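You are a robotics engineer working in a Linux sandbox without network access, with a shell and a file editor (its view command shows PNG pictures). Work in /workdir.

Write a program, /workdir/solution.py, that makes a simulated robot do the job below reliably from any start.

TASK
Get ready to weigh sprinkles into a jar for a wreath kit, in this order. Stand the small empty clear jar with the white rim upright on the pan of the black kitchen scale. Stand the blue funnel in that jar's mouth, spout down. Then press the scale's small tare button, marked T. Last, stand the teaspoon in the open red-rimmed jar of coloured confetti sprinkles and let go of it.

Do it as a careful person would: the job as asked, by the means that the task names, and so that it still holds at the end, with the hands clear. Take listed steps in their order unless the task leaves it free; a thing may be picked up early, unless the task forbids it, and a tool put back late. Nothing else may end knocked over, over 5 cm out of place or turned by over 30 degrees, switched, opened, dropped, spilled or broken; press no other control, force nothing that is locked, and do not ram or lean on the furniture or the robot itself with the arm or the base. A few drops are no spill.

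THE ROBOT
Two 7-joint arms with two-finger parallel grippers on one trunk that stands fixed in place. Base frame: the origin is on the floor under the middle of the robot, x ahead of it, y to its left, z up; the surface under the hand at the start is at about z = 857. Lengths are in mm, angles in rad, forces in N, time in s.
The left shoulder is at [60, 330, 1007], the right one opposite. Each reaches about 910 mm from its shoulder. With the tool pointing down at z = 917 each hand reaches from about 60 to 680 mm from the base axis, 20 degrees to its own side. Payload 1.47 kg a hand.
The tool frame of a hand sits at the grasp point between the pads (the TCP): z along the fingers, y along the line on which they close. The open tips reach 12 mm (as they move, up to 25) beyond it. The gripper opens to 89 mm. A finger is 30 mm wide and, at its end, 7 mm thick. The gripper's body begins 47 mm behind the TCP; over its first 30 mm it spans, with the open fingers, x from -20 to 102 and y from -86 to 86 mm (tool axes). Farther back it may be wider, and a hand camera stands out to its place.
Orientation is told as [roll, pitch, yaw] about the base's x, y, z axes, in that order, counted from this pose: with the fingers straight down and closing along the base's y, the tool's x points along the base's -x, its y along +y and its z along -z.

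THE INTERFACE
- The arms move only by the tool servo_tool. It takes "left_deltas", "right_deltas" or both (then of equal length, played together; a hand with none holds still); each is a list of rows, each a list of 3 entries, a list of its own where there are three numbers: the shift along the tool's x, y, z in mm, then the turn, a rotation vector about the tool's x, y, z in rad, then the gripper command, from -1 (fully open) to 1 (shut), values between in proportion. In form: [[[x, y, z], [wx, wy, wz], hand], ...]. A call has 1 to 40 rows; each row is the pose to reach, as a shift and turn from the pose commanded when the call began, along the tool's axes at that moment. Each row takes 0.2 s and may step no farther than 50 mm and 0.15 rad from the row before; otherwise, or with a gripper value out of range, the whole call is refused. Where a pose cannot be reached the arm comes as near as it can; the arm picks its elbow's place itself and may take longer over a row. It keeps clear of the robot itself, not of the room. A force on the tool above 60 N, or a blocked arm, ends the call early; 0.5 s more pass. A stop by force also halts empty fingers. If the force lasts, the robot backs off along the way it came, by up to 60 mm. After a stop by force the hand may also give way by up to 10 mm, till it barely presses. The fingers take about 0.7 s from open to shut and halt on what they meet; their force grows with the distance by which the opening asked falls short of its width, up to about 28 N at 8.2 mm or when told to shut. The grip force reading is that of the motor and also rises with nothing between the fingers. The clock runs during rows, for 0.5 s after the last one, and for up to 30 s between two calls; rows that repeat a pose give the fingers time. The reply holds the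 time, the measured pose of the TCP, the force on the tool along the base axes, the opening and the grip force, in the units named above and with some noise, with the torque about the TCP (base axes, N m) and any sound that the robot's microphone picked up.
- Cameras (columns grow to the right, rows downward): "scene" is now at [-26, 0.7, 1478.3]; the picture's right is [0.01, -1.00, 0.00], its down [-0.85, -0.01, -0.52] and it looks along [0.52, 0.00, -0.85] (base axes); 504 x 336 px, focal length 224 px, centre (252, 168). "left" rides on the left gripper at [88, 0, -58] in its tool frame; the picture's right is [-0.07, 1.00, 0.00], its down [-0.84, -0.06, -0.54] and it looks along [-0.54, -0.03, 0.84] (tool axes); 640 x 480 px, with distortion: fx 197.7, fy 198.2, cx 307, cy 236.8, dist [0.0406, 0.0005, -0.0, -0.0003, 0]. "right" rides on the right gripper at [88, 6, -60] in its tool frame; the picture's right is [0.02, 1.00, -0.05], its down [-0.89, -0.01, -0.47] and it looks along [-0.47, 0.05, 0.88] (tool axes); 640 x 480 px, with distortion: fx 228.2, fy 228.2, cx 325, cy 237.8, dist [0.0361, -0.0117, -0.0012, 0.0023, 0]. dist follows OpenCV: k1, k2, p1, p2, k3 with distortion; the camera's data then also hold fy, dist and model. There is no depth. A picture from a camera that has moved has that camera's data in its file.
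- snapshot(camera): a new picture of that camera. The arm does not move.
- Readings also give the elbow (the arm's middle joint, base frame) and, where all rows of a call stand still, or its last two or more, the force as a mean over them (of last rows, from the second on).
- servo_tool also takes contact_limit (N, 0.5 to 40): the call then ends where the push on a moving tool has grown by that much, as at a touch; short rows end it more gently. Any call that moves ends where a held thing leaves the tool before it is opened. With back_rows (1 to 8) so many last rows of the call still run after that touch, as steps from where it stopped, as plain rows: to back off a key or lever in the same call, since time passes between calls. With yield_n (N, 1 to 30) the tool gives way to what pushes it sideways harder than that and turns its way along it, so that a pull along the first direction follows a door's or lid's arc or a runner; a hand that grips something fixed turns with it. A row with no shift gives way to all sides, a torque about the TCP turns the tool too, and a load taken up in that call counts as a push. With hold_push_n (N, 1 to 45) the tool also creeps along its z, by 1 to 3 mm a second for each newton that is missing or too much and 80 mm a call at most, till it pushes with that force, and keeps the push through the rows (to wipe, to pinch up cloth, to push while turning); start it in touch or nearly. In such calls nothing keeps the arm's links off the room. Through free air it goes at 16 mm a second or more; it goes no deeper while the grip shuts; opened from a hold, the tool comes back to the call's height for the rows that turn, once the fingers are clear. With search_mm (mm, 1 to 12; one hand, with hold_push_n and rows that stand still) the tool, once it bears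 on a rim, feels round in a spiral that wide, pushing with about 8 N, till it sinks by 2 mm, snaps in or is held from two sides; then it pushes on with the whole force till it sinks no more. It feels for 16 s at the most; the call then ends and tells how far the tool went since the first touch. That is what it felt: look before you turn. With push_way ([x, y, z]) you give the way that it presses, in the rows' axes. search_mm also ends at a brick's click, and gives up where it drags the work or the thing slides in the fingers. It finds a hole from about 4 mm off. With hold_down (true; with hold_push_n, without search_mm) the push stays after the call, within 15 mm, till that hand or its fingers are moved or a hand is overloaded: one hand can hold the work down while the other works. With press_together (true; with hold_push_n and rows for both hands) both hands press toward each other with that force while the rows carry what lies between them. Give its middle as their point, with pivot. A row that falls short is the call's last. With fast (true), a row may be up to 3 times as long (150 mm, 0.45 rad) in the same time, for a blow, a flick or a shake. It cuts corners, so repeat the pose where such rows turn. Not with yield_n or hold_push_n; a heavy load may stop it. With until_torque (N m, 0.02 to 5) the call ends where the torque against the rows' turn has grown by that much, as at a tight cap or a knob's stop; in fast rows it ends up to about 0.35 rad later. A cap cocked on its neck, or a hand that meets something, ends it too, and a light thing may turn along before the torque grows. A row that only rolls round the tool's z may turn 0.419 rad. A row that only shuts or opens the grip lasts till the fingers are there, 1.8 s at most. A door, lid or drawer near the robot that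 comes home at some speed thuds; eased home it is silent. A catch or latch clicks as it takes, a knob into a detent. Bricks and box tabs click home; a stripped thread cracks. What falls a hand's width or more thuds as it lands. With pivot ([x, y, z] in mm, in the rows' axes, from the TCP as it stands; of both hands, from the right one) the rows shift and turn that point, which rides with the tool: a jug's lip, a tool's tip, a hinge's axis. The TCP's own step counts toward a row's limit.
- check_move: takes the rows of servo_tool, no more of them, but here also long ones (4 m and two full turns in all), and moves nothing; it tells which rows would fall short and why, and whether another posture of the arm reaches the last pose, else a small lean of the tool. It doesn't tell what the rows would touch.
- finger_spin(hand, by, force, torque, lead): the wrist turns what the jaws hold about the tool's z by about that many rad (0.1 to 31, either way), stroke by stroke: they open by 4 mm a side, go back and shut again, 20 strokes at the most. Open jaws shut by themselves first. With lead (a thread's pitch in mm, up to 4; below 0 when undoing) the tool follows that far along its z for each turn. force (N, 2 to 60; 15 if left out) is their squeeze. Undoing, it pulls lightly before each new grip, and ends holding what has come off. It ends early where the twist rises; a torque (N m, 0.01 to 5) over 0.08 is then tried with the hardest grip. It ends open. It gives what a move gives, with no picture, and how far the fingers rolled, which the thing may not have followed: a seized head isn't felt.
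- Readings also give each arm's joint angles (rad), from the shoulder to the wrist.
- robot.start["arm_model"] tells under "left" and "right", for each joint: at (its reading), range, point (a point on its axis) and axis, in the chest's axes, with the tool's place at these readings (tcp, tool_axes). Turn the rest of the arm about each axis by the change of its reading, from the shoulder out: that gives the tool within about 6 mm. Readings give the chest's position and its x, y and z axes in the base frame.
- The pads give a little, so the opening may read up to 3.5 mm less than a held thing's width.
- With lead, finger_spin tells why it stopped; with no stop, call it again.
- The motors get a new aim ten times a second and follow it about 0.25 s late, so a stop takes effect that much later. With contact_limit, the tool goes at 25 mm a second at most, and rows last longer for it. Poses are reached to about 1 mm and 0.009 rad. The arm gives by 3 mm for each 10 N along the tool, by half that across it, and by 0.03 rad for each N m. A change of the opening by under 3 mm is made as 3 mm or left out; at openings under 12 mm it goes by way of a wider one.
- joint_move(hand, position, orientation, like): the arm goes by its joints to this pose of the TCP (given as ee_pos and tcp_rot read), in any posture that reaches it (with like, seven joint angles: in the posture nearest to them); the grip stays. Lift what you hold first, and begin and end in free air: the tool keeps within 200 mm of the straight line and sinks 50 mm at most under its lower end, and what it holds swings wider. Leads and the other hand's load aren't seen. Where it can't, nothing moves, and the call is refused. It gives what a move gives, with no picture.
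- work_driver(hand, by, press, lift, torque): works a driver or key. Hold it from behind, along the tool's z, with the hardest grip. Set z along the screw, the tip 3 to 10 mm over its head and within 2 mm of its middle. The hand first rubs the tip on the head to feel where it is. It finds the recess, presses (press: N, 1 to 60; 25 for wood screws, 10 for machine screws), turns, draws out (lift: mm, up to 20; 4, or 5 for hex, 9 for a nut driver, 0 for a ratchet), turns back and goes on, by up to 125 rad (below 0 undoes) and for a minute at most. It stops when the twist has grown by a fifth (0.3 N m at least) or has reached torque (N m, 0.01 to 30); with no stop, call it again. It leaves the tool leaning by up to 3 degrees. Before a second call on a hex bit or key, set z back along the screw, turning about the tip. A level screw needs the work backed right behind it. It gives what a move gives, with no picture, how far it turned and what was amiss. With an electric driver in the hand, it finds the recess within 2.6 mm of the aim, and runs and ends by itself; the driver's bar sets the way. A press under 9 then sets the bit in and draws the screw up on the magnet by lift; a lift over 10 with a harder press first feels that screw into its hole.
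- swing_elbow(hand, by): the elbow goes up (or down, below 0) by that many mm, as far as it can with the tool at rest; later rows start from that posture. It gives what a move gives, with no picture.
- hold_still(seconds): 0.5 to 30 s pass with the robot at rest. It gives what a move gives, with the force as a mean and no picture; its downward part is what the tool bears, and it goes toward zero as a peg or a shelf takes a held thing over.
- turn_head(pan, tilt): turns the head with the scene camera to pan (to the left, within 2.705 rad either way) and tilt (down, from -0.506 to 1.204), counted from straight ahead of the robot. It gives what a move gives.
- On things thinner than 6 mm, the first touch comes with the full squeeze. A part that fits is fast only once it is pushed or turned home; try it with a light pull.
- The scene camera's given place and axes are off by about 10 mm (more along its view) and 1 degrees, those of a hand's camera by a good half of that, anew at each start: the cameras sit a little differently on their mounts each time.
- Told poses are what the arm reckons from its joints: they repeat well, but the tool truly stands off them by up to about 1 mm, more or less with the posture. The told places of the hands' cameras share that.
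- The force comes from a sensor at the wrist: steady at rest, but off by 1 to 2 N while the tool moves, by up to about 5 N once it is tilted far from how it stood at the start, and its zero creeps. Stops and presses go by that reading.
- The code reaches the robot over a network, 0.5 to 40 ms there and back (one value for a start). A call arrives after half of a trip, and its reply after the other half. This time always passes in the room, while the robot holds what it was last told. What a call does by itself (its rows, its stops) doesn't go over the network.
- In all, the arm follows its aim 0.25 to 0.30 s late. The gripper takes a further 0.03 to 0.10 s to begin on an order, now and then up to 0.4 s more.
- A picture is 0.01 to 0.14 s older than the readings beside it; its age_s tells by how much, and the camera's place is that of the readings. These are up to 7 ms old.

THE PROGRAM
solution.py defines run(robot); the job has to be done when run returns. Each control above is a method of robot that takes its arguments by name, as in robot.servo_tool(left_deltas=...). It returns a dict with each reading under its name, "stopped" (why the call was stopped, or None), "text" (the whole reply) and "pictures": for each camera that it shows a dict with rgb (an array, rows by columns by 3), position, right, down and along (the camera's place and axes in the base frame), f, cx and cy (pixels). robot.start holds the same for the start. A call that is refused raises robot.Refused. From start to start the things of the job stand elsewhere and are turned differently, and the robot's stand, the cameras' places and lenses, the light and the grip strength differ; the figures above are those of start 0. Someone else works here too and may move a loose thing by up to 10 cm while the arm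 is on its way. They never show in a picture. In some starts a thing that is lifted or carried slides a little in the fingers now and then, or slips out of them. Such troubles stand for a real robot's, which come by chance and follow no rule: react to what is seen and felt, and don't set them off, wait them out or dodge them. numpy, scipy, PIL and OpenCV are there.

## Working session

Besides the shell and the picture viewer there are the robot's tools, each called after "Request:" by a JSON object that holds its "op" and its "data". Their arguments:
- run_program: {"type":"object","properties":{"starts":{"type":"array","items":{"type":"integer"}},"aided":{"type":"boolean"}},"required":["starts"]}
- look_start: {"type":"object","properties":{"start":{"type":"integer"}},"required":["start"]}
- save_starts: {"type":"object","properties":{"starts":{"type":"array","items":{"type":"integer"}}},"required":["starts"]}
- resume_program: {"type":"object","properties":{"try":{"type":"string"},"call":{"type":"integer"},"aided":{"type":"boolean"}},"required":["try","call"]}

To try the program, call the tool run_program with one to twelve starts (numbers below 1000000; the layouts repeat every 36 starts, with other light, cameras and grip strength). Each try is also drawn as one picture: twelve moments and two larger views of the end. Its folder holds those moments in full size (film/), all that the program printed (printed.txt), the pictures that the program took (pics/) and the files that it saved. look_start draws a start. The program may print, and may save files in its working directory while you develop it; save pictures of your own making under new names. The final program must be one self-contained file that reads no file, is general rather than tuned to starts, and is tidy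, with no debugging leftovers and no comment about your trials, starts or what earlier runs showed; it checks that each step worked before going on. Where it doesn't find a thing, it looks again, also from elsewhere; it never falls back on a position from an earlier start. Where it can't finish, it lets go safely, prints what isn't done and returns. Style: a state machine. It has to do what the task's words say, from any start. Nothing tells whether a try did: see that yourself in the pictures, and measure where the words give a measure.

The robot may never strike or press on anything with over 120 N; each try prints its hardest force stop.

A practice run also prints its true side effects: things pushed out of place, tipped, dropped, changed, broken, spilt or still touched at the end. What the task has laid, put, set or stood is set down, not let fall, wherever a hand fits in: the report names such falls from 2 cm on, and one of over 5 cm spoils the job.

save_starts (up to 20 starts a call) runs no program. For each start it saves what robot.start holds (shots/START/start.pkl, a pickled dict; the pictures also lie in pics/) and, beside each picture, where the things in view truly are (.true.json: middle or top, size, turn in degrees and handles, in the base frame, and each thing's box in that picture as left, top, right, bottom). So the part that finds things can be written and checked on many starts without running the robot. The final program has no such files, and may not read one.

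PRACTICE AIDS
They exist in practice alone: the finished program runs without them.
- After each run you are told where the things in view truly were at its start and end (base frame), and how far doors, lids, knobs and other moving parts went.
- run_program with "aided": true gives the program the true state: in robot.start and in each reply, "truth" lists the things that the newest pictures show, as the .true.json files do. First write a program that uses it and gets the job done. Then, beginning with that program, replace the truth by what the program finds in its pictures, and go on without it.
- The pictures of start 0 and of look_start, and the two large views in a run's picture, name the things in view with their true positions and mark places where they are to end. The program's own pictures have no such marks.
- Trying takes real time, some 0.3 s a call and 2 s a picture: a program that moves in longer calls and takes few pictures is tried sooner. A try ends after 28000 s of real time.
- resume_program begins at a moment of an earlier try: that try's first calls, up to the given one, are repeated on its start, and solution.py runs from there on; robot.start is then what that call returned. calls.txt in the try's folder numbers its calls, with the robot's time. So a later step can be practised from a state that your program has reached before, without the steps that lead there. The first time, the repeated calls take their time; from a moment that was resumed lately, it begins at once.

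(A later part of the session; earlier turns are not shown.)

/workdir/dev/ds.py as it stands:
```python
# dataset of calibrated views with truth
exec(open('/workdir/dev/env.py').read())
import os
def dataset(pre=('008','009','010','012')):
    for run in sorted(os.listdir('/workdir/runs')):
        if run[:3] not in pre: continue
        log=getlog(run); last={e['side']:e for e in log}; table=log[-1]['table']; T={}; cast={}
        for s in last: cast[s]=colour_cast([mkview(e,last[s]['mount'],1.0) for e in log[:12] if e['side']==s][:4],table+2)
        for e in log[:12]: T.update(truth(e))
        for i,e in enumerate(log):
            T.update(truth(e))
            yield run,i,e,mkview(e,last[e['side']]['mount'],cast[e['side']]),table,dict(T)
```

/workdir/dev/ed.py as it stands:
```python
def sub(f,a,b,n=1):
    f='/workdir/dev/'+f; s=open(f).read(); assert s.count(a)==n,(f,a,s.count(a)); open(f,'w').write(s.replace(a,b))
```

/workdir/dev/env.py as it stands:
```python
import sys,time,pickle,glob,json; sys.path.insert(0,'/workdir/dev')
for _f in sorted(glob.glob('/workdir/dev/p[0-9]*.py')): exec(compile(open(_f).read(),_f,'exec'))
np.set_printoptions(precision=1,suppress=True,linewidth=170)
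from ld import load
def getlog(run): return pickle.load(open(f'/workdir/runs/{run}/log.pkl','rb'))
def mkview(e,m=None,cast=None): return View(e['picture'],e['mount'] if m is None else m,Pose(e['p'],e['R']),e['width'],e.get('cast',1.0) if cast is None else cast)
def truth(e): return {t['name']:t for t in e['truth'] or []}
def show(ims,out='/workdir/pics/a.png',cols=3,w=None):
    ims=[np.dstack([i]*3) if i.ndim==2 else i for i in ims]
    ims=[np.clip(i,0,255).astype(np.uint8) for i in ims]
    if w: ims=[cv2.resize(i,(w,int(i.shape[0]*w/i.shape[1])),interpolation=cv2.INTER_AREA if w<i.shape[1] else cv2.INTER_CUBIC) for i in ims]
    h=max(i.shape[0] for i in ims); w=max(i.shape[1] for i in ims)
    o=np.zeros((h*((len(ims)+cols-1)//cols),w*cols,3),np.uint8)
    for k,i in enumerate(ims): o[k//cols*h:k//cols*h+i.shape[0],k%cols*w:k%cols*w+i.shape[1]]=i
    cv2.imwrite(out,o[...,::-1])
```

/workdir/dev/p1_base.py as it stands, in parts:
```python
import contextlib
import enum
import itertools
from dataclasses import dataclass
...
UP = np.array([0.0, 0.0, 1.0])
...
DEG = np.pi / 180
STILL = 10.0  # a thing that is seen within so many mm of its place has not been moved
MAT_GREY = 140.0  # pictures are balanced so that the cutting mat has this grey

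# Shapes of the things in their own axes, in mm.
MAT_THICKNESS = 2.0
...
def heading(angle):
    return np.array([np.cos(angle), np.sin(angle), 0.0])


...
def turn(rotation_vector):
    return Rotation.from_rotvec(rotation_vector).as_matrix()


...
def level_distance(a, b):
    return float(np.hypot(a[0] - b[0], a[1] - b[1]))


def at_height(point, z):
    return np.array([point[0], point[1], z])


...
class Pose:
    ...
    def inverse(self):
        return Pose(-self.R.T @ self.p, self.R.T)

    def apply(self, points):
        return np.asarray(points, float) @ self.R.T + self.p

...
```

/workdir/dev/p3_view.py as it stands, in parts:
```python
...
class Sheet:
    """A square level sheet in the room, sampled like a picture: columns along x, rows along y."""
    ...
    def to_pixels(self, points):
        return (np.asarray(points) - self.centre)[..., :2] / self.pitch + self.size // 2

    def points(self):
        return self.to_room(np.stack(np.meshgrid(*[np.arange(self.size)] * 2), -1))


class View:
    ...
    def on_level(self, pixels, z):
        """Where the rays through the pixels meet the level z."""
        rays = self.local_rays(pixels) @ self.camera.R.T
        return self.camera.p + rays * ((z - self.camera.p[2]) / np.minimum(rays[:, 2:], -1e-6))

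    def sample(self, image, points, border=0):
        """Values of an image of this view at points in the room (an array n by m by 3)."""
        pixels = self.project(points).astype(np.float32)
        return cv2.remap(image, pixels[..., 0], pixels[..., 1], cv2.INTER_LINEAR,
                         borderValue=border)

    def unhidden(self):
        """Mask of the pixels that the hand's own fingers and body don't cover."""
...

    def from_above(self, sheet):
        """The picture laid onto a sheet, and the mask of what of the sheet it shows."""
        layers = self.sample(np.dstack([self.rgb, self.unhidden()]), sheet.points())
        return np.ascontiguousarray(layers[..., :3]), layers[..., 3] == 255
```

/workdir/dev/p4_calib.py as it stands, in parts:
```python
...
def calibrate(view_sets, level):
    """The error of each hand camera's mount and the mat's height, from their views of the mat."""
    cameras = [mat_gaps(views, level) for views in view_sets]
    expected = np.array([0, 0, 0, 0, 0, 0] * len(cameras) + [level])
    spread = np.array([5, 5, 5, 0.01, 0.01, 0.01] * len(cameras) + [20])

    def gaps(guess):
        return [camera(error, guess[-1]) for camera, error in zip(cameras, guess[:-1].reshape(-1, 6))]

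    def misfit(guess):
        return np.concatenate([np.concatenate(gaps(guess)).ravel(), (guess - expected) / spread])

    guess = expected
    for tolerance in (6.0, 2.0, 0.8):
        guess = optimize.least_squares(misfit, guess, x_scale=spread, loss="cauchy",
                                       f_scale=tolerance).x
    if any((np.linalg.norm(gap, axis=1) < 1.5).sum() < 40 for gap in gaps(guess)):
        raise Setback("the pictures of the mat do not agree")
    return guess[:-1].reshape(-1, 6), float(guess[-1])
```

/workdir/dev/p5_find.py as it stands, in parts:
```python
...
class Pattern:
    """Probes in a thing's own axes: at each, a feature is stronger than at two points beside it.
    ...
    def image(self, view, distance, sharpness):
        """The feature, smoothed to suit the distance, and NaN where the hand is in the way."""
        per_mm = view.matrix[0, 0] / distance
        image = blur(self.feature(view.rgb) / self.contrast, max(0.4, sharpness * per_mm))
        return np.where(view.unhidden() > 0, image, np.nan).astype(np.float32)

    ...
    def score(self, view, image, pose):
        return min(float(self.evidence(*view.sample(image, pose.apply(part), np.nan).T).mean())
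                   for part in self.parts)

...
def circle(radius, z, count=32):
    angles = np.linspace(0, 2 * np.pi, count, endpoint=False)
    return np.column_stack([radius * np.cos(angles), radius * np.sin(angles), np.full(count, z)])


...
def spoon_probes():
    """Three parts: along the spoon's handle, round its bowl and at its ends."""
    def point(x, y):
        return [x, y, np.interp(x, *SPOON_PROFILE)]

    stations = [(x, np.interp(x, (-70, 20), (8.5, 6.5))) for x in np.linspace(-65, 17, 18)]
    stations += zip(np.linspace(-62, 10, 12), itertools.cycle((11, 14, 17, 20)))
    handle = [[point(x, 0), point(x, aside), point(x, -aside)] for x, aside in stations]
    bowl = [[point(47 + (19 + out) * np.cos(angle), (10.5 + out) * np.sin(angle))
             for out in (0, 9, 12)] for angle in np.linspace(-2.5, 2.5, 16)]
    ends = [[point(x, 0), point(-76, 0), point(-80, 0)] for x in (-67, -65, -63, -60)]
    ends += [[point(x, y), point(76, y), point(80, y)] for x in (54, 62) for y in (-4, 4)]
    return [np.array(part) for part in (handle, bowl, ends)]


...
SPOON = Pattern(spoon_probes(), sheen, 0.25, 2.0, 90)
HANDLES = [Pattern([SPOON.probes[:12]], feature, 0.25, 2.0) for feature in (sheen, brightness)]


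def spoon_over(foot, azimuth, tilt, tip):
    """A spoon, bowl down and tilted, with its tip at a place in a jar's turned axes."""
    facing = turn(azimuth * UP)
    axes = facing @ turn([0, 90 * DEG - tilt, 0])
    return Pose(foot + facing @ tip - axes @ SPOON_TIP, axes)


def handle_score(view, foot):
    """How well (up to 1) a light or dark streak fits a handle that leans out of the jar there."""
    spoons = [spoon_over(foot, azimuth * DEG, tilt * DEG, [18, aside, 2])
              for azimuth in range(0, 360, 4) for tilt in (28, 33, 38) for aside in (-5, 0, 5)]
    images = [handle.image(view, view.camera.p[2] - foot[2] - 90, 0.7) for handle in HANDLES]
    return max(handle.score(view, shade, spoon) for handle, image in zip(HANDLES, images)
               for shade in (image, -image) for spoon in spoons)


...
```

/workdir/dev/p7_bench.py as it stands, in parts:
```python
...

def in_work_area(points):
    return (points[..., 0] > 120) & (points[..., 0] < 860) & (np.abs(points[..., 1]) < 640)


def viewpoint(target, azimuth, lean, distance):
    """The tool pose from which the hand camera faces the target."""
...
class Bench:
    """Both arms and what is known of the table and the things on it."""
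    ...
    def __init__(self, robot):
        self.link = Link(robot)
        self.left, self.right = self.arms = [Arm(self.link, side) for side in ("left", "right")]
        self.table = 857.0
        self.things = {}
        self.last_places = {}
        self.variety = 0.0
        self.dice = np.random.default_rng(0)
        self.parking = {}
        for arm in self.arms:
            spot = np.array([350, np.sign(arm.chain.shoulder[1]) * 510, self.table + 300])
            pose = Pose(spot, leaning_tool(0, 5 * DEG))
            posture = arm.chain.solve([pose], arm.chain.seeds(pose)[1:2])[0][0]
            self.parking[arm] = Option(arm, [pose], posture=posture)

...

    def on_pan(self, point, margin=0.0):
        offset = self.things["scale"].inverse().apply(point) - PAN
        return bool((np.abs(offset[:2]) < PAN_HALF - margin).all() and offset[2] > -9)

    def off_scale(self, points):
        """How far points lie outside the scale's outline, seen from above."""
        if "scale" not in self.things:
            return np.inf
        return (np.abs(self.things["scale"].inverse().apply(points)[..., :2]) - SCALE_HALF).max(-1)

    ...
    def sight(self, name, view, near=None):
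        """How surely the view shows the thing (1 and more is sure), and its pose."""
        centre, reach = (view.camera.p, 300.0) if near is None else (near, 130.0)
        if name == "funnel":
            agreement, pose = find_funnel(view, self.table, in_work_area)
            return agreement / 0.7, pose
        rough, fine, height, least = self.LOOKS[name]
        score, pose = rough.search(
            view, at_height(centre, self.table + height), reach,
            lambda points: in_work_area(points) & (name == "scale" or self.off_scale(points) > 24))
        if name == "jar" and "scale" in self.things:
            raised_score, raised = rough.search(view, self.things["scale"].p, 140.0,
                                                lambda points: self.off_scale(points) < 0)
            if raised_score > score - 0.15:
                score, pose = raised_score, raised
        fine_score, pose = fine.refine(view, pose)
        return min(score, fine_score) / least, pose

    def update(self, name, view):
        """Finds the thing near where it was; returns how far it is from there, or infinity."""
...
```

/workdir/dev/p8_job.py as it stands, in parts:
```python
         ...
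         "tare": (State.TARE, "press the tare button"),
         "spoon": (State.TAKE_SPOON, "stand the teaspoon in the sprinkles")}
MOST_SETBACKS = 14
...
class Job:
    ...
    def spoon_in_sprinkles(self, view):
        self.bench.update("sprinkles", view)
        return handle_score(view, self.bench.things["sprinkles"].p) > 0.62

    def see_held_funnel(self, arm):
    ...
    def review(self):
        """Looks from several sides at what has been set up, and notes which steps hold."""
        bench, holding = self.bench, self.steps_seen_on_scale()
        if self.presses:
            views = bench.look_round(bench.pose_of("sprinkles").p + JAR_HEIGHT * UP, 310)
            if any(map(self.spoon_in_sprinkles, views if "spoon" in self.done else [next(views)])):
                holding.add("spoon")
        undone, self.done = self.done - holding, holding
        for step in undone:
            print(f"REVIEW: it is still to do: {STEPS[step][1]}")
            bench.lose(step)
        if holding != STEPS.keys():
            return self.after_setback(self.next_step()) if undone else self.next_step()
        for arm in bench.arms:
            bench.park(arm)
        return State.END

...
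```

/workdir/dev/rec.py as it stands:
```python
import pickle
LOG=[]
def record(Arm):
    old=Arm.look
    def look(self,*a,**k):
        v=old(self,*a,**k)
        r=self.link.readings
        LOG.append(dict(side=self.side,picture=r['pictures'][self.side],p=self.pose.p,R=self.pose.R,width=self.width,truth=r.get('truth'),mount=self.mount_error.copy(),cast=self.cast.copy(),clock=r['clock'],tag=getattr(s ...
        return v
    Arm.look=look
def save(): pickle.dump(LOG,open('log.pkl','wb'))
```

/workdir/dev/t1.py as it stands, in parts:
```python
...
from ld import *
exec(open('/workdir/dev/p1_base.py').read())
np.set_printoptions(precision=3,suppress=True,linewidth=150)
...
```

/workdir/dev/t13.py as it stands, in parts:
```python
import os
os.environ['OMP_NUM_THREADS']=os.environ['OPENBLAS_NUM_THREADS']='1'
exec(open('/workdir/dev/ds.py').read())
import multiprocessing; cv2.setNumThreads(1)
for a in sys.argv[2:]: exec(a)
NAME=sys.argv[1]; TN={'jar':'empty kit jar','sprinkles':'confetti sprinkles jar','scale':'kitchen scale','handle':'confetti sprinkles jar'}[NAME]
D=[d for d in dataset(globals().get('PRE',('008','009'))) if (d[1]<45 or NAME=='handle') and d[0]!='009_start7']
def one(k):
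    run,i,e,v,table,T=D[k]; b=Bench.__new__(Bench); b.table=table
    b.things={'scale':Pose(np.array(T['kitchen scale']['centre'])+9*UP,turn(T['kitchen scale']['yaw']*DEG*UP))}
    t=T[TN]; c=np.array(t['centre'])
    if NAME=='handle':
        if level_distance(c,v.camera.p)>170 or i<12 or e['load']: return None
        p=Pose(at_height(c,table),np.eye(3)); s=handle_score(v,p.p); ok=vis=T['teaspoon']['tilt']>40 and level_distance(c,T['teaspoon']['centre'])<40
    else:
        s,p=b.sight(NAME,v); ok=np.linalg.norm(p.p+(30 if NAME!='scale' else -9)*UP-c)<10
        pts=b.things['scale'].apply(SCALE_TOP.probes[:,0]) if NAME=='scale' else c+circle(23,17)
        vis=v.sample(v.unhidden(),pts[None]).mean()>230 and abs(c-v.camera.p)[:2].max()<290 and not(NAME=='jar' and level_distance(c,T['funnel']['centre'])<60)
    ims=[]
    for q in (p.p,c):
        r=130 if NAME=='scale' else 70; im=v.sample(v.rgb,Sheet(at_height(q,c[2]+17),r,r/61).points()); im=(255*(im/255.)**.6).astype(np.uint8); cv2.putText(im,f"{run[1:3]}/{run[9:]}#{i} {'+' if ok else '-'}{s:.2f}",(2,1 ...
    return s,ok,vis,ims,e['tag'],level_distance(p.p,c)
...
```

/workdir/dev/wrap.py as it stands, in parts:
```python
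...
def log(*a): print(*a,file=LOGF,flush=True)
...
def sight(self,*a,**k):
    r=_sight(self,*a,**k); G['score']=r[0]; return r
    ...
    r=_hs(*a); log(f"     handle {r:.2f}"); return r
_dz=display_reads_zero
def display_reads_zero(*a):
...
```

View /workdir/pics/handle.png

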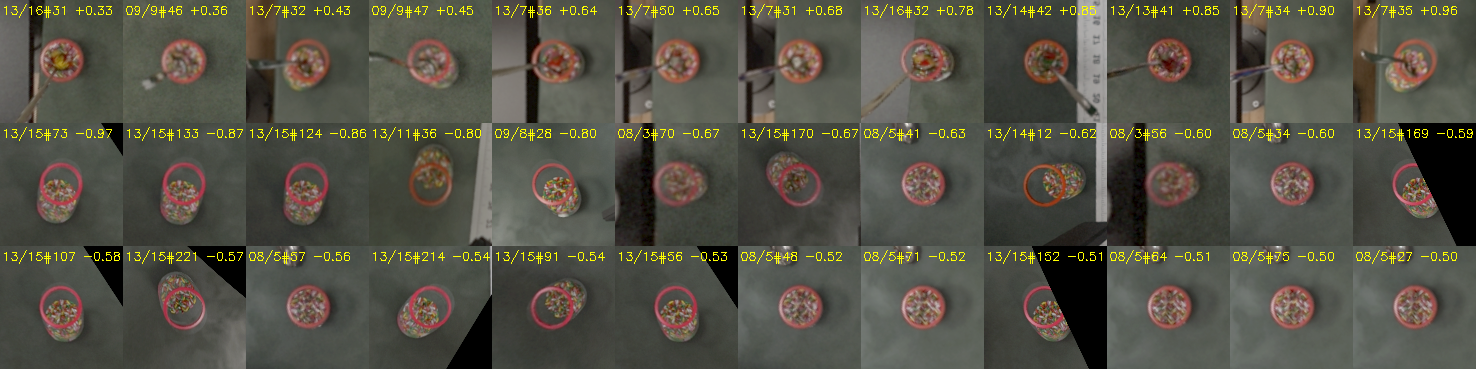

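```bash
cd /workdir && cat > dev/t14.py <<'EOF'
import os
os.environ['OMP_NUM_THREADS']=os.environ['OPENBLAS_NUM_THREADS']='1'
exec(open('/workdir/dev/ds.py').read())
import multiprocessing; cv2.setNumThreads(1)
for a in sys.argv[1:]: exec(a)
D=[d for d in dataset(globals().get('PRE',('008','009','013'))) if d[0]!='009_start7']
def gap(v,foot):
    red=v.rgb.astype(np.float32); red=red[...,0]-red[...,1:].max(-1)*0-red[...,1]
    red=np.where(v.unhidden()>0,red,np.nan).astype(np.float32)
    ring=np.stack([foot+circle(r,RIM_HEIGHT,120) for r in (21.5,22.5,23.5)])
    r=v.sample(red,ring,np.nan).mean(0); r=ndimage.gaussian_filter1d(r,0.8,mode='wrap')
    d=(np.minimum(np.roll(r,7),np.roll(r,-7))-r)/np.nanmedian(r)
    return np.nanmax(d) if np.isfinite(d).any() else 0
def one(k):
    run,i,e,v,table,T=D[k]; b=Bench.__new__(Bench); b.table=table; b.things={}
    t=T['confetti sprinkles jar']; c=np.array(t['centre'])
    if level_distance(c,v.camera.p)>170 or i<12 or e['load']: return None
    s,p=b.sight('sprinkles',v,c)
    if s<1: return None
    ok=T['teaspoon']['tilt']>40 and level_distance(c,T['teaspoon']['centre'])<40
    foot=p.p
    spoons = [spoon_over(foot, azimuth * DEG, tilt * DEG, [18, aside, 2]) for azimuth in range(0, 360, 4) for tilt in (28, 33, 38) for aside in (-5, 0, 5)]
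    sc=[]
    for h in HANDLES:
        im=h.image(v, v.camera.p[2] - foot[2] - 90, 0.7)
        sc.append(max(h.score(v,sh,sp) for sh in (im,-im) for sp in spoons))
    im=v.sample(v.rgb,Sheet(at_height(c,c[2]+17),60,60/92).points()); im=(255*(im/255.)**.6).astype(np.uint8); g=gap(v,foot); cv2.putText(im,f"{run[1:3]}/{run[9:]}#{i} {'+' if ok else '-'}{g:.2f}",(2,14),0,.4,(255,255,0))
    return ok,g,sc,im,f"{run[1:3]}/{run[9:]}#{i}"
with multiprocessing.Pool(2) as pool: R=[r for r in pool.map(one,range(len(D))) if r]
pos=sorted([r for r in R if r[0]],key=lambda r:r[1]); neg=sorted([r for r in R if not r[0]],key=lambda r:-r[1])
print('pos',*['%.2f(%.2f,%.2f)'%(r[1],*r[2]) for r in pos]); print('neg',len(neg),*['%.2f(%.2f,%.2f)'%(r[1],*r[2]) for r in neg[:12]])
show([r[3] for r in pos[:16]+neg[:8]],cols=8)
EOF
python dev/t14.py
```

```text
pos 0.15(0.46,0.41) 0.18(0.65,0.41) 0.25(0.69,0.38) 0.26(0.98,0.64) 0.29(0.71,0.72) 0.32(1.00,1.00) 0.37(0.58,0.65) 0.38(0.41,0.36) 0.44(0.38,0.27) 0.45(0.90,0.39) 0.50(0.80,0.82) 0.50(1.00,1.00) 0.50(0.91,1.00) 0.51(0.95,1.00) 0.53(1.00,0.74) 0.57(1.00,1.00) 0.63(0.96,0.91) 0.69(0.84,0.39) 0.85(0.42,0.43) 0.92(0.33,0.89)
neg 98 0.27(0.18,0.05) 0.23(0.09,0.12) 0.23(0.25,0.19) 0.20(0.12,0.12) 0.20(0.14,0.24) 0.20(0.12,0.12) 0.19(0.25,0.89) 0.19(0.11,0.12) 0.19(0.15,0.10) 0.19(0.10,0.13) 0.18(0.13,0.10) 0.18(0.24,0.11)
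```

View /workdir/pics/a.png

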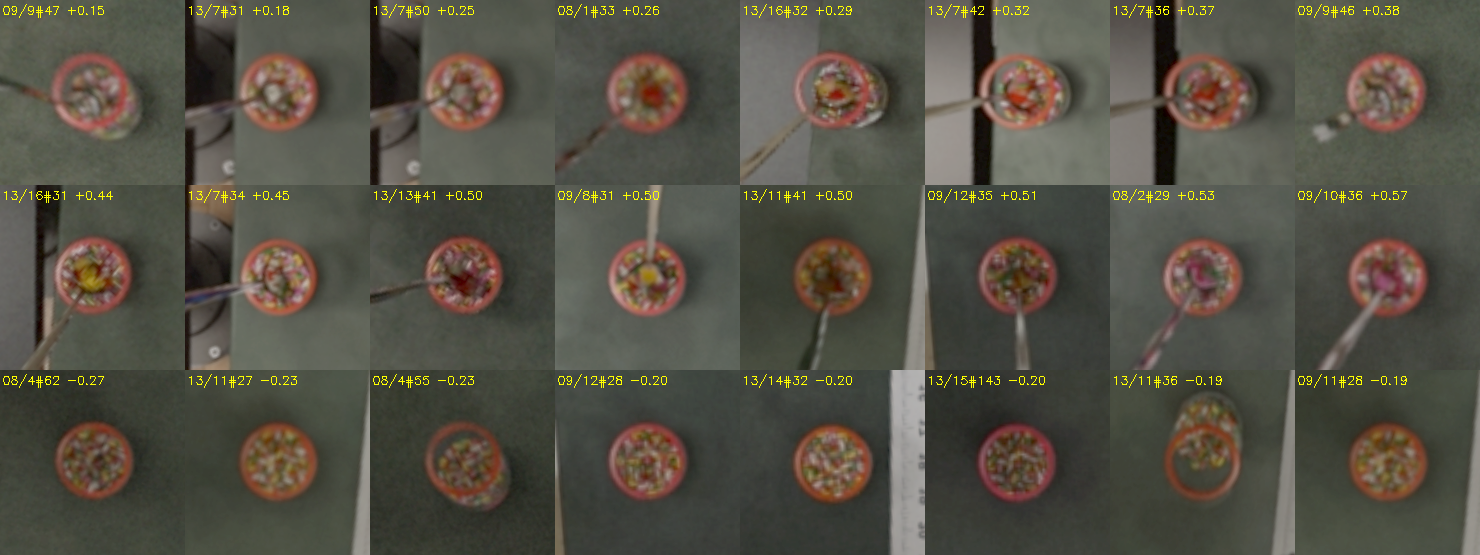

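```bash
cd /workdir/dev && cat > /tmp/e.py <<'EOF'
from ed import sub
sub('p5_find.py','''HANDLES = [Pattern([SPOON.probes[:12]], feature, 0.25, 2.0) for feature in (sheen, brightness)]
''','''HANDLE = Pattern([SPOON.probes[:12]], sheen, 0.25, 2.0)
''')
sub('p5_find.py','''    images = [handle.image(view, view.camera.p[2] - foot[2] - 90, 0.7) for handle in HANDLES]
    return max(handle.score(view, shade, spoon) for handle, image in zip(HANDLES, images)
               for shade in (image, -image) for spoon in spoons)
''','''    image = HANDLE.image(view, view.camera.p[2] - foot[2] - 90, 0.7)
    return max(HANDLE.score(view, shade, spoon) for shade in (image, -image) for spoon in spoons)


def rim_gap(view, foot):
    """How deep (up to about 1) the deepest narrow gap in the red rim of the jar there is."""
    red = np.where(view.unhidden() > 0, view.rgb[..., 0] - view.rgb[..., 1].astype(float), np.nan)
    rings = np.stack([foot + circle(radius, RIM_HEIGHT, 120) for radius in (21.5, 22.5, 23.5)])
    rim = ndimage.gaussian_filter1d(view.sample(red, rings, np.nan).mean(0), 0.8, mode="wrap")
    dips = np.nan_to_num(np.minimum(np.roll(rim, 7), np.roll(rim, -7)) - rim)
    return float(dips.max() / max(10, np.median(np.nan_to_num(rim))))
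''')
sub('p8_job.py','''        self.bench.update("sprinkles", view)
        return handle_score(view, self.bench.things["sprinkles"].p) > 0.62
''','''        """Whether a handle is seen to cross the jar's red rim and to lean out over it."""
        rim_seen = self.bench.update("sprinkles", view) < np.inf
        foot = self.bench.things["sprinkles"].p
        return rim_seen * rim_gap(view, foot) + handle_score(view, foot) / 2 > 0.55
''')
sub('p8_job.py','''JAR_HEIGHT * UP, 310)''','''JAR_HEIGHT * UP, 225)''')
sub('wrap.py','''_dz=display''','''_rg=rim_gap
def rim_gap(*a):
    r=_rg(*a); log(f"     gap {r:.2f}"); return r
_dz=display''')
EOF
PYTHONPATH=. python /tmp/e.py; cd ..; python dev/t12.py "PRE=('013',)"
```

```text
pos 54 0.42 0.50 0.56 0.63 0.64 0.66 0.66 0.81 0.83 0.83 0.86 0.87 0.99 1.04 1.18 1.20 1.22 1.28 1.37 1.39 1.40 1.41 1.42 1.44 1.48
neg 217 1.14 1.07 0.98 0.95 0.95 0.94 0.92 0.91 0.90 0.90 0.90 0.90
miss 48
mat
close 0.42/2.1 0.50/1.8 0.56/1.4 0.63/2.9 0.64/4.0 0.66/2.0 0.66/1.6 0.81/0.4 0.83/3.5 0.86/1.2 0.87/1.4 0.99/7.3 1.04/1.0 1.28/2.4 1.40/1.7 1.41/2.3 1.44/2.6 1.49/2.8 1.56/0.6 1.56/3.5 1.57/2.8 1.57/3.7 1.58/3.1 1.60/0.5 1.60/3.0 1.61/0.8 1.64/2.0 1.64/0.6 1.64/2.6 1.65/2.6 1.67/0.6 1.67/2.0 1.67/1.1
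```

View /workdir/pics/a.png

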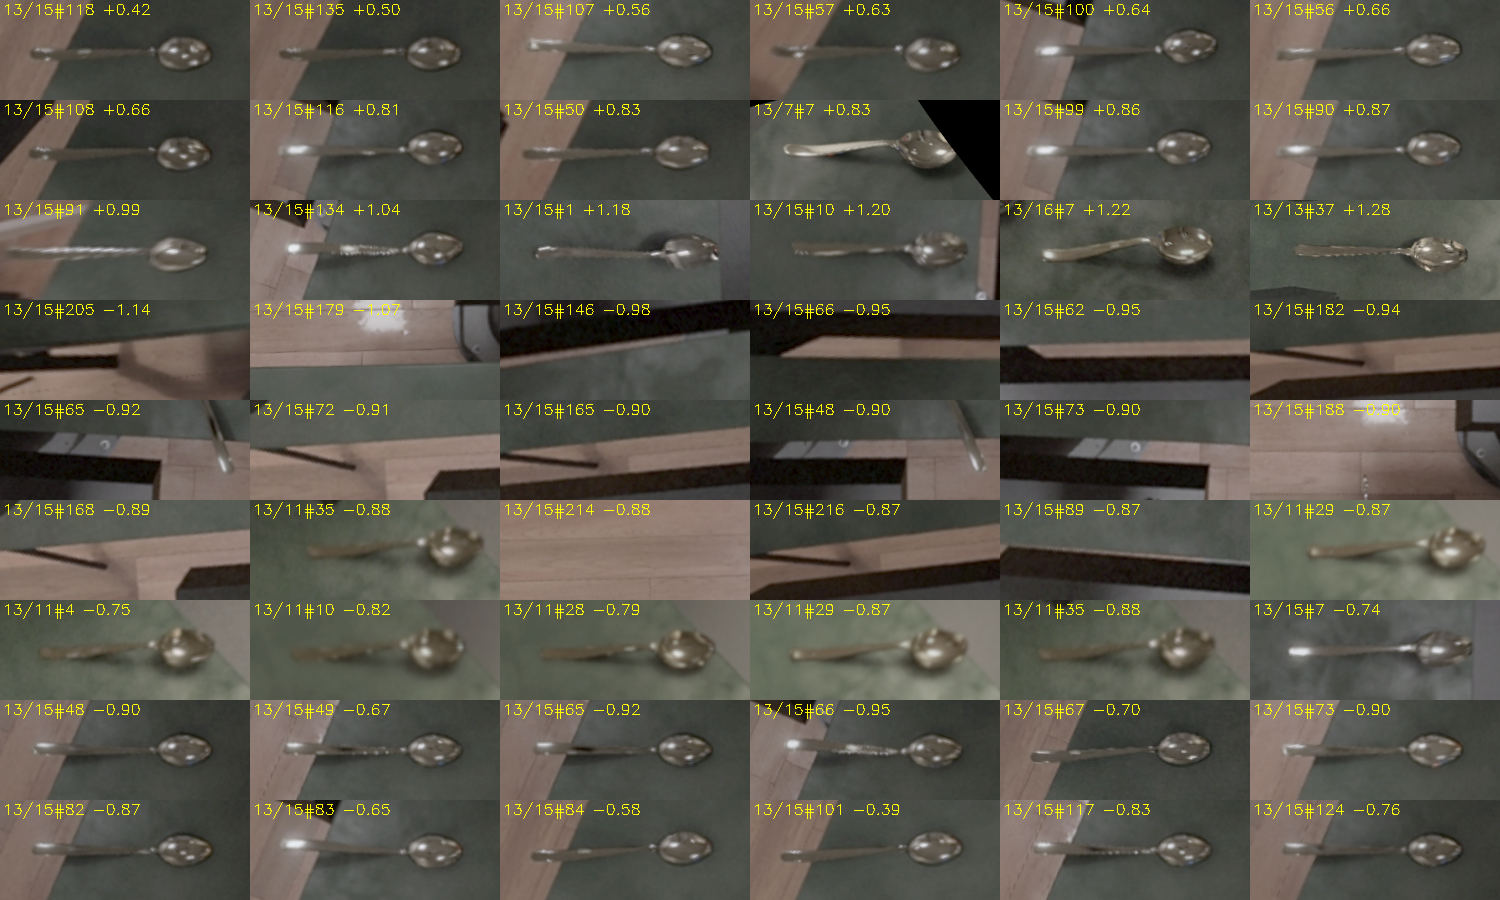

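```bash
cd /workdir && cat > dev/t15.py <<'EOF'
exec(open('/workdir/dev/ds.py').read())
import collections
V=collections.defaultdict(list); TB={}
for run,i,e,v,table,T in dataset(('008','009','013')):
    if i<12: V[run].append(v); TB[run]=table
def near_edge(views, table):
    """The table's near edge, as a pose with x across the table: there the picture turns green."""
    x, y = np.meshgrid(np.arange(80.0, 340.0, 2), np.arange(-400.0, 401.0, 20))
    edges=[]
    images=[np.where(v.unhidden()>0, np.log((v.rgb[...,1]+8.0)/(v.rgb[...,0]+8.0)),np.nan) for v in views]
    for yaw in np.arange(-15, 15.1, 0.5) * DEG:
        points = Pose(table*UP, turn(yaw*UP)).apply(np.dstack([x,y,0*x]))
        green=np.concatenate([v.sample(im,points,np.nan) for v,im in zip(views,images)])
        rise=np.nan_to_num(np.clip(green[:,4:]-green[:,:-4],-0.1,0.1)).mean(0)
        edges.append((rise.max(), x[0,2+rise.argmax()], yaw, np.sort(rise[np.abs(np.arange(len(rise))-rise.argmax())>6])[-1]))
    return max(edges)
ims=[]
for run,vs in V.items():
    t=time.time(); s,x0,yaw,s2=near_edge(vs,TB[run]); print(run,'%.4f %.4f'%(s,s2),x0,round(yaw/DEG,1),round(time.time()-t,1))
    sh=Sheet(np.array([300,0,TB[run]]),490,2.0); L=[v.from_above(sh) for v in vs]
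    m=sum(r.astype(float)*k[...,None] for r,k in L)/np.maximum(1,sum(k.astype(int) for r,k in L))[...,None]
    m=(255*(m/255)**.6).astype(np.uint8)
    for yy in range(-450,451,50):
        p=sh.to_pixels(turn(yaw*UP)@[x0,yy,0]); cv2.circle(m,tuple(np.rint(p).astype(int)),1,(255,255,0),-1)
    ims.append(m[:,125:290])
show(ims,cols=9)
EOF
python dev/t15.py
```

```text
008_start1 0.0307 0.0047 212.0 -3.5 0.2
008_start2 0.0318 0.0025 238.0 -6.0 0.2
008_start3 0.0365 0.0048 232.0 -1.5 0.2
008_start4 0.0362 0.0106 186.0 6.5 0.2
008_start5 0.0244 0.0041 178.0 -2.0 0.2
008_start6 0.0333 0.0061 218.0 0.0 0.3
009_start10 0.0281 0.0021 236.0 1.0 0.2
009_start11 0.0387 0.0053 202.0 5.0 0.3
009_start12 0.0354 0.0036 260.0 -4.0 0.2
009_start7 0.0342 0.0037 230.0 1.0 0.3
009_start8 0.0269 0.0020 210.0 -2.5 0.2
009_start9 0.0303 0.0110 174.0 -3.5 0.2
013_start11 0.0401 0.0055 202.0 5.5 0.2
013_start13 0.0361 0.0040 232.0 4.5 0.3
013_start14 0.0347 0.0049 238.0 0.0 0.2
013_start15 0.0387 0.0053 256.0 -1.0 0.2
013_start16 0.0258 0.0084 210.0 4.0 0.2
013_start7 0.0347 0.0031 230.0 1.5 0.2
```

View /workdir/pics/a.png

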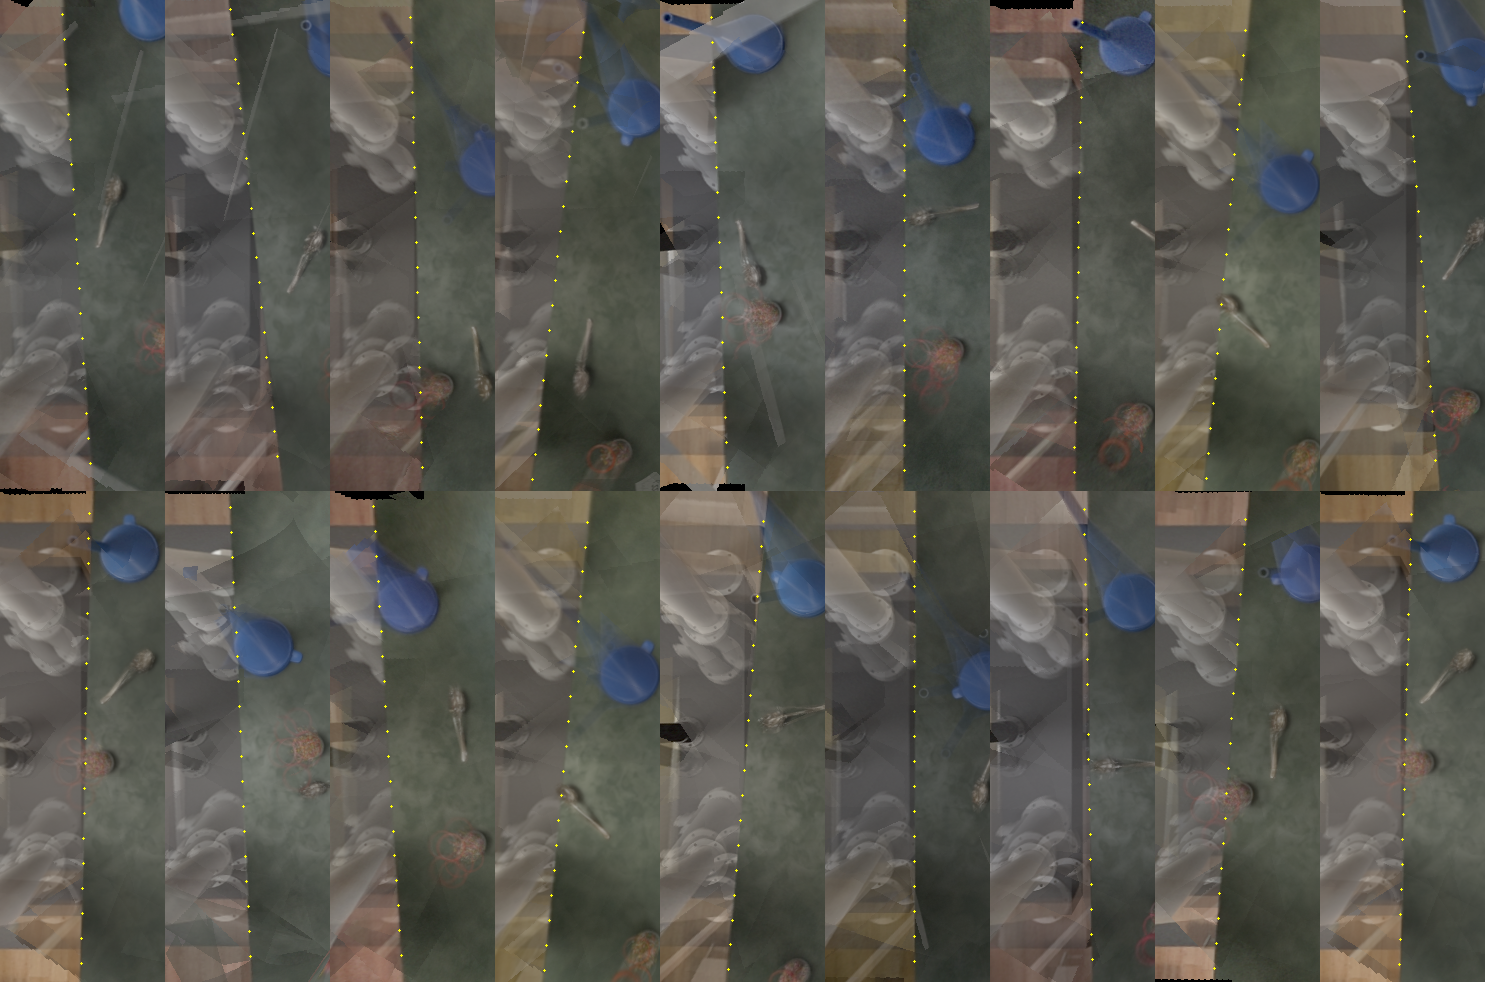

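```bash
cd /workdir/dev && cat > /tmp/e.py <<'EOF'
from ed import sub
sub('p1_base.py','''import contextlib
''','''import contextlib
import copy
''')
sub('p1_base.py','''has this grey
''','''has this grey
TABLE_GREEN = (40, 46, 40)
''')
sub('p3_view.py','''    def from_above(self, sheet):''','''    def table_only(self, edge):
        """A copy of the view with all that lies beyond the table's edge painted like the table."""
        rows, columns = np.indices(self.rgb.shape[:2])
        points = self.on_level(np.dstack([columns, rows]), edge.p[2])
        view = copy.copy(self)
        view.rgb = self.rgb.copy()
        view.rgb[edge.inverse().apply(points)[:, 0].reshape(rows.shape) < 2] = TABLE_GREEN
        return view

    def from_above(self, sheet):''')
sub('p4_calib.py','''    return guess[:-1].reshape(-1, 6), float(guess[-1])
''','''    return guess[:-1].reshape(-1, 6), float(guess[-1])


def table_edge(views, level):
    """The table's near edge, where all views turn green: a pose on it, with x across the table."""
    x, y = np.meshgrid(np.arange(80.0, 360.0, 2), np.arange(-400.0, 401.0, 20))
    images = [np.where(view.unhidden() > 0,
                       np.log((view.rgb[..., 1] + 8.0) / (view.rgb[..., 0] + 8.0)), np.nan)
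              for view in views]
    edges = []
    for yaw in np.arange(-15, 15.1, 0.5) * DEG:
        points = Pose(level * UP, turn(yaw * UP)).apply(np.dstack([x, y, 0 * x]))
        green = np.vstack([view.sample(image, points, np.nan) for view, image in zip(views, images)])
        rise = np.nan_to_num(np.clip(green[:, 4:] - green[:, :-4], -0.1, 0.1)).mean(0)
        edges.append((rise.max(), x[0, 2 + rise.argmax()], yaw))
    _, distance, yaw = max(edges)
    return Pose(distance * heading(yaw) + level * UP, turn(yaw * UP))
''')
sub('p7_bench.py','''def in_work_area(points):
    return (points[..., 0] > 120) & (points[..., 0] < 860) & (np.abs(points[..., 1]) < 640)


''','')
sub('p7_bench.py','''        self.table = 857.0
''','''        self.table = 857.0
        self.edge = None
''')
sub('p7_bench.py','''    def on_pan(self, point''','''    def on_table(self, points):
        inward, aside, _ = np.moveaxis(self.edge.inverse().apply(points), -1, 0)
        return (inward > 0) & (inward < 680) & (np.abs(aside) < 660)

    def on_pan(self, point''')
sub('p7_bench.py','''self.table, in_work_area)
            return agreement / 0.7, pose
''','''self.table, self.on_table)
            return agreement / 0.7, pose
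        if name == "spoon":
            view = view.table_only(self.edge)
''')
sub('p7_bench.py','''            lambda points: in_work_area(points) & (name == "scale" or self.off_scale(points) > 24))''',
'''            lambda spots: self.on_table(spots) & (name == "scale" or self.off_scale(spots) > 24))''')
sub('p5_find.py','''for x in (-67, -65, -63, -60)]
    ends += [[point(x, y), point(76, y), point(80, y)] for x in (54, 62) for y in (-4, 4)]''','''for x in (-66, -62)]
    ends += [[point(x, y), point(76, y), point(80, y)] for x in (50, 56, 62) for y in (-4, 4)]''')
sub('ds.py','''        for i,e in enumerate(log):
''','''        EDGE[run]=table_edge([mkview(e,last[e['side']]['mount'],cast[e['side']]) for e in log[:12]],table)
        for i,e in enumerate(log):
''')
sub('ds.py','import os\n','import os\nEDGE={}\n')
for f in ('t12.py','t13.py','t14.py'): sub(f,'b.table=table','b.table=table; b.edge=EDGE[run]')
EOF
PYTHONPATH=. python /tmp/e.py; grep -n in_work_area *.py; cd ..; time python dev/t12.py "PRE=('008','009','010','012','013',)"
```

```text
pos 139 0.63 0.65 0.76 0.86 0.88 0.91 0.95 0.96 0.97 0.97 0.98 1.01 1.01 1.02 1.03 1.03 1.03 1.04 1.05 1.06 1.09 1.13 1.15 1.15 1.16
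neg 382 1.14 1.07 1.07 1.02 0.98 0.95 0.94 0.92 0.91 0.90 0.89 0.89
miss 30
mat +1.60 +1.49 +1.62 +1.13 +1.35 +1.37 +0.98 -0.51 -0.82
close 0.63/0.5 0.65/2.7 0.76/1.5 0.86/1.5 0.88/0.8 0.91/1.3 0.96/1.7 0.97/2.9 0.97/1.6 1.01/0.6 1.01/0.7 1.02/1.9 1.03/2.0 1.03/0.9 1.03/1.4 1.04/0.9 1.05/2.1 1.06/0.8 1.09/7.5 1.15/1.6 1.16/1.5 1.16/2.8 1.16/1.0 1.17/1.4 1.20/1.7 1.20/1.0 1.20/0.9 1.25/3.7 1.28/2.6 1.28/5.9 1.29/2.2 1.35/4.5 1.40/1.9 1.43/3.0 1.46/3.7 1.47/3.0 1.48/1.9 1.52/2.3 1.53/2.2 1.54/0.6 1.54/3.1 1.54/2.7 1.55/1.8 1.57/1.5 1.57/3.9 1.57/2.8 1.58/3.4 1.58/3.5 1.59/1.5 1.60/1.4 1.61/0.5 1.62/1.7 1.63/1.8 1.64/2.1 1.64/1.9 1.65/2.5 1.65/3.0 1.66/3.2 1.67/4.2 1.67/1.1 1.67/1.6 1.67/2.7 1.67/1.7 1.67/0.5 1.67/2.0 1.67/1.2 1.67/1.3
real	3m20.693s
user	6m11.516s
sys	0m2.466s
```

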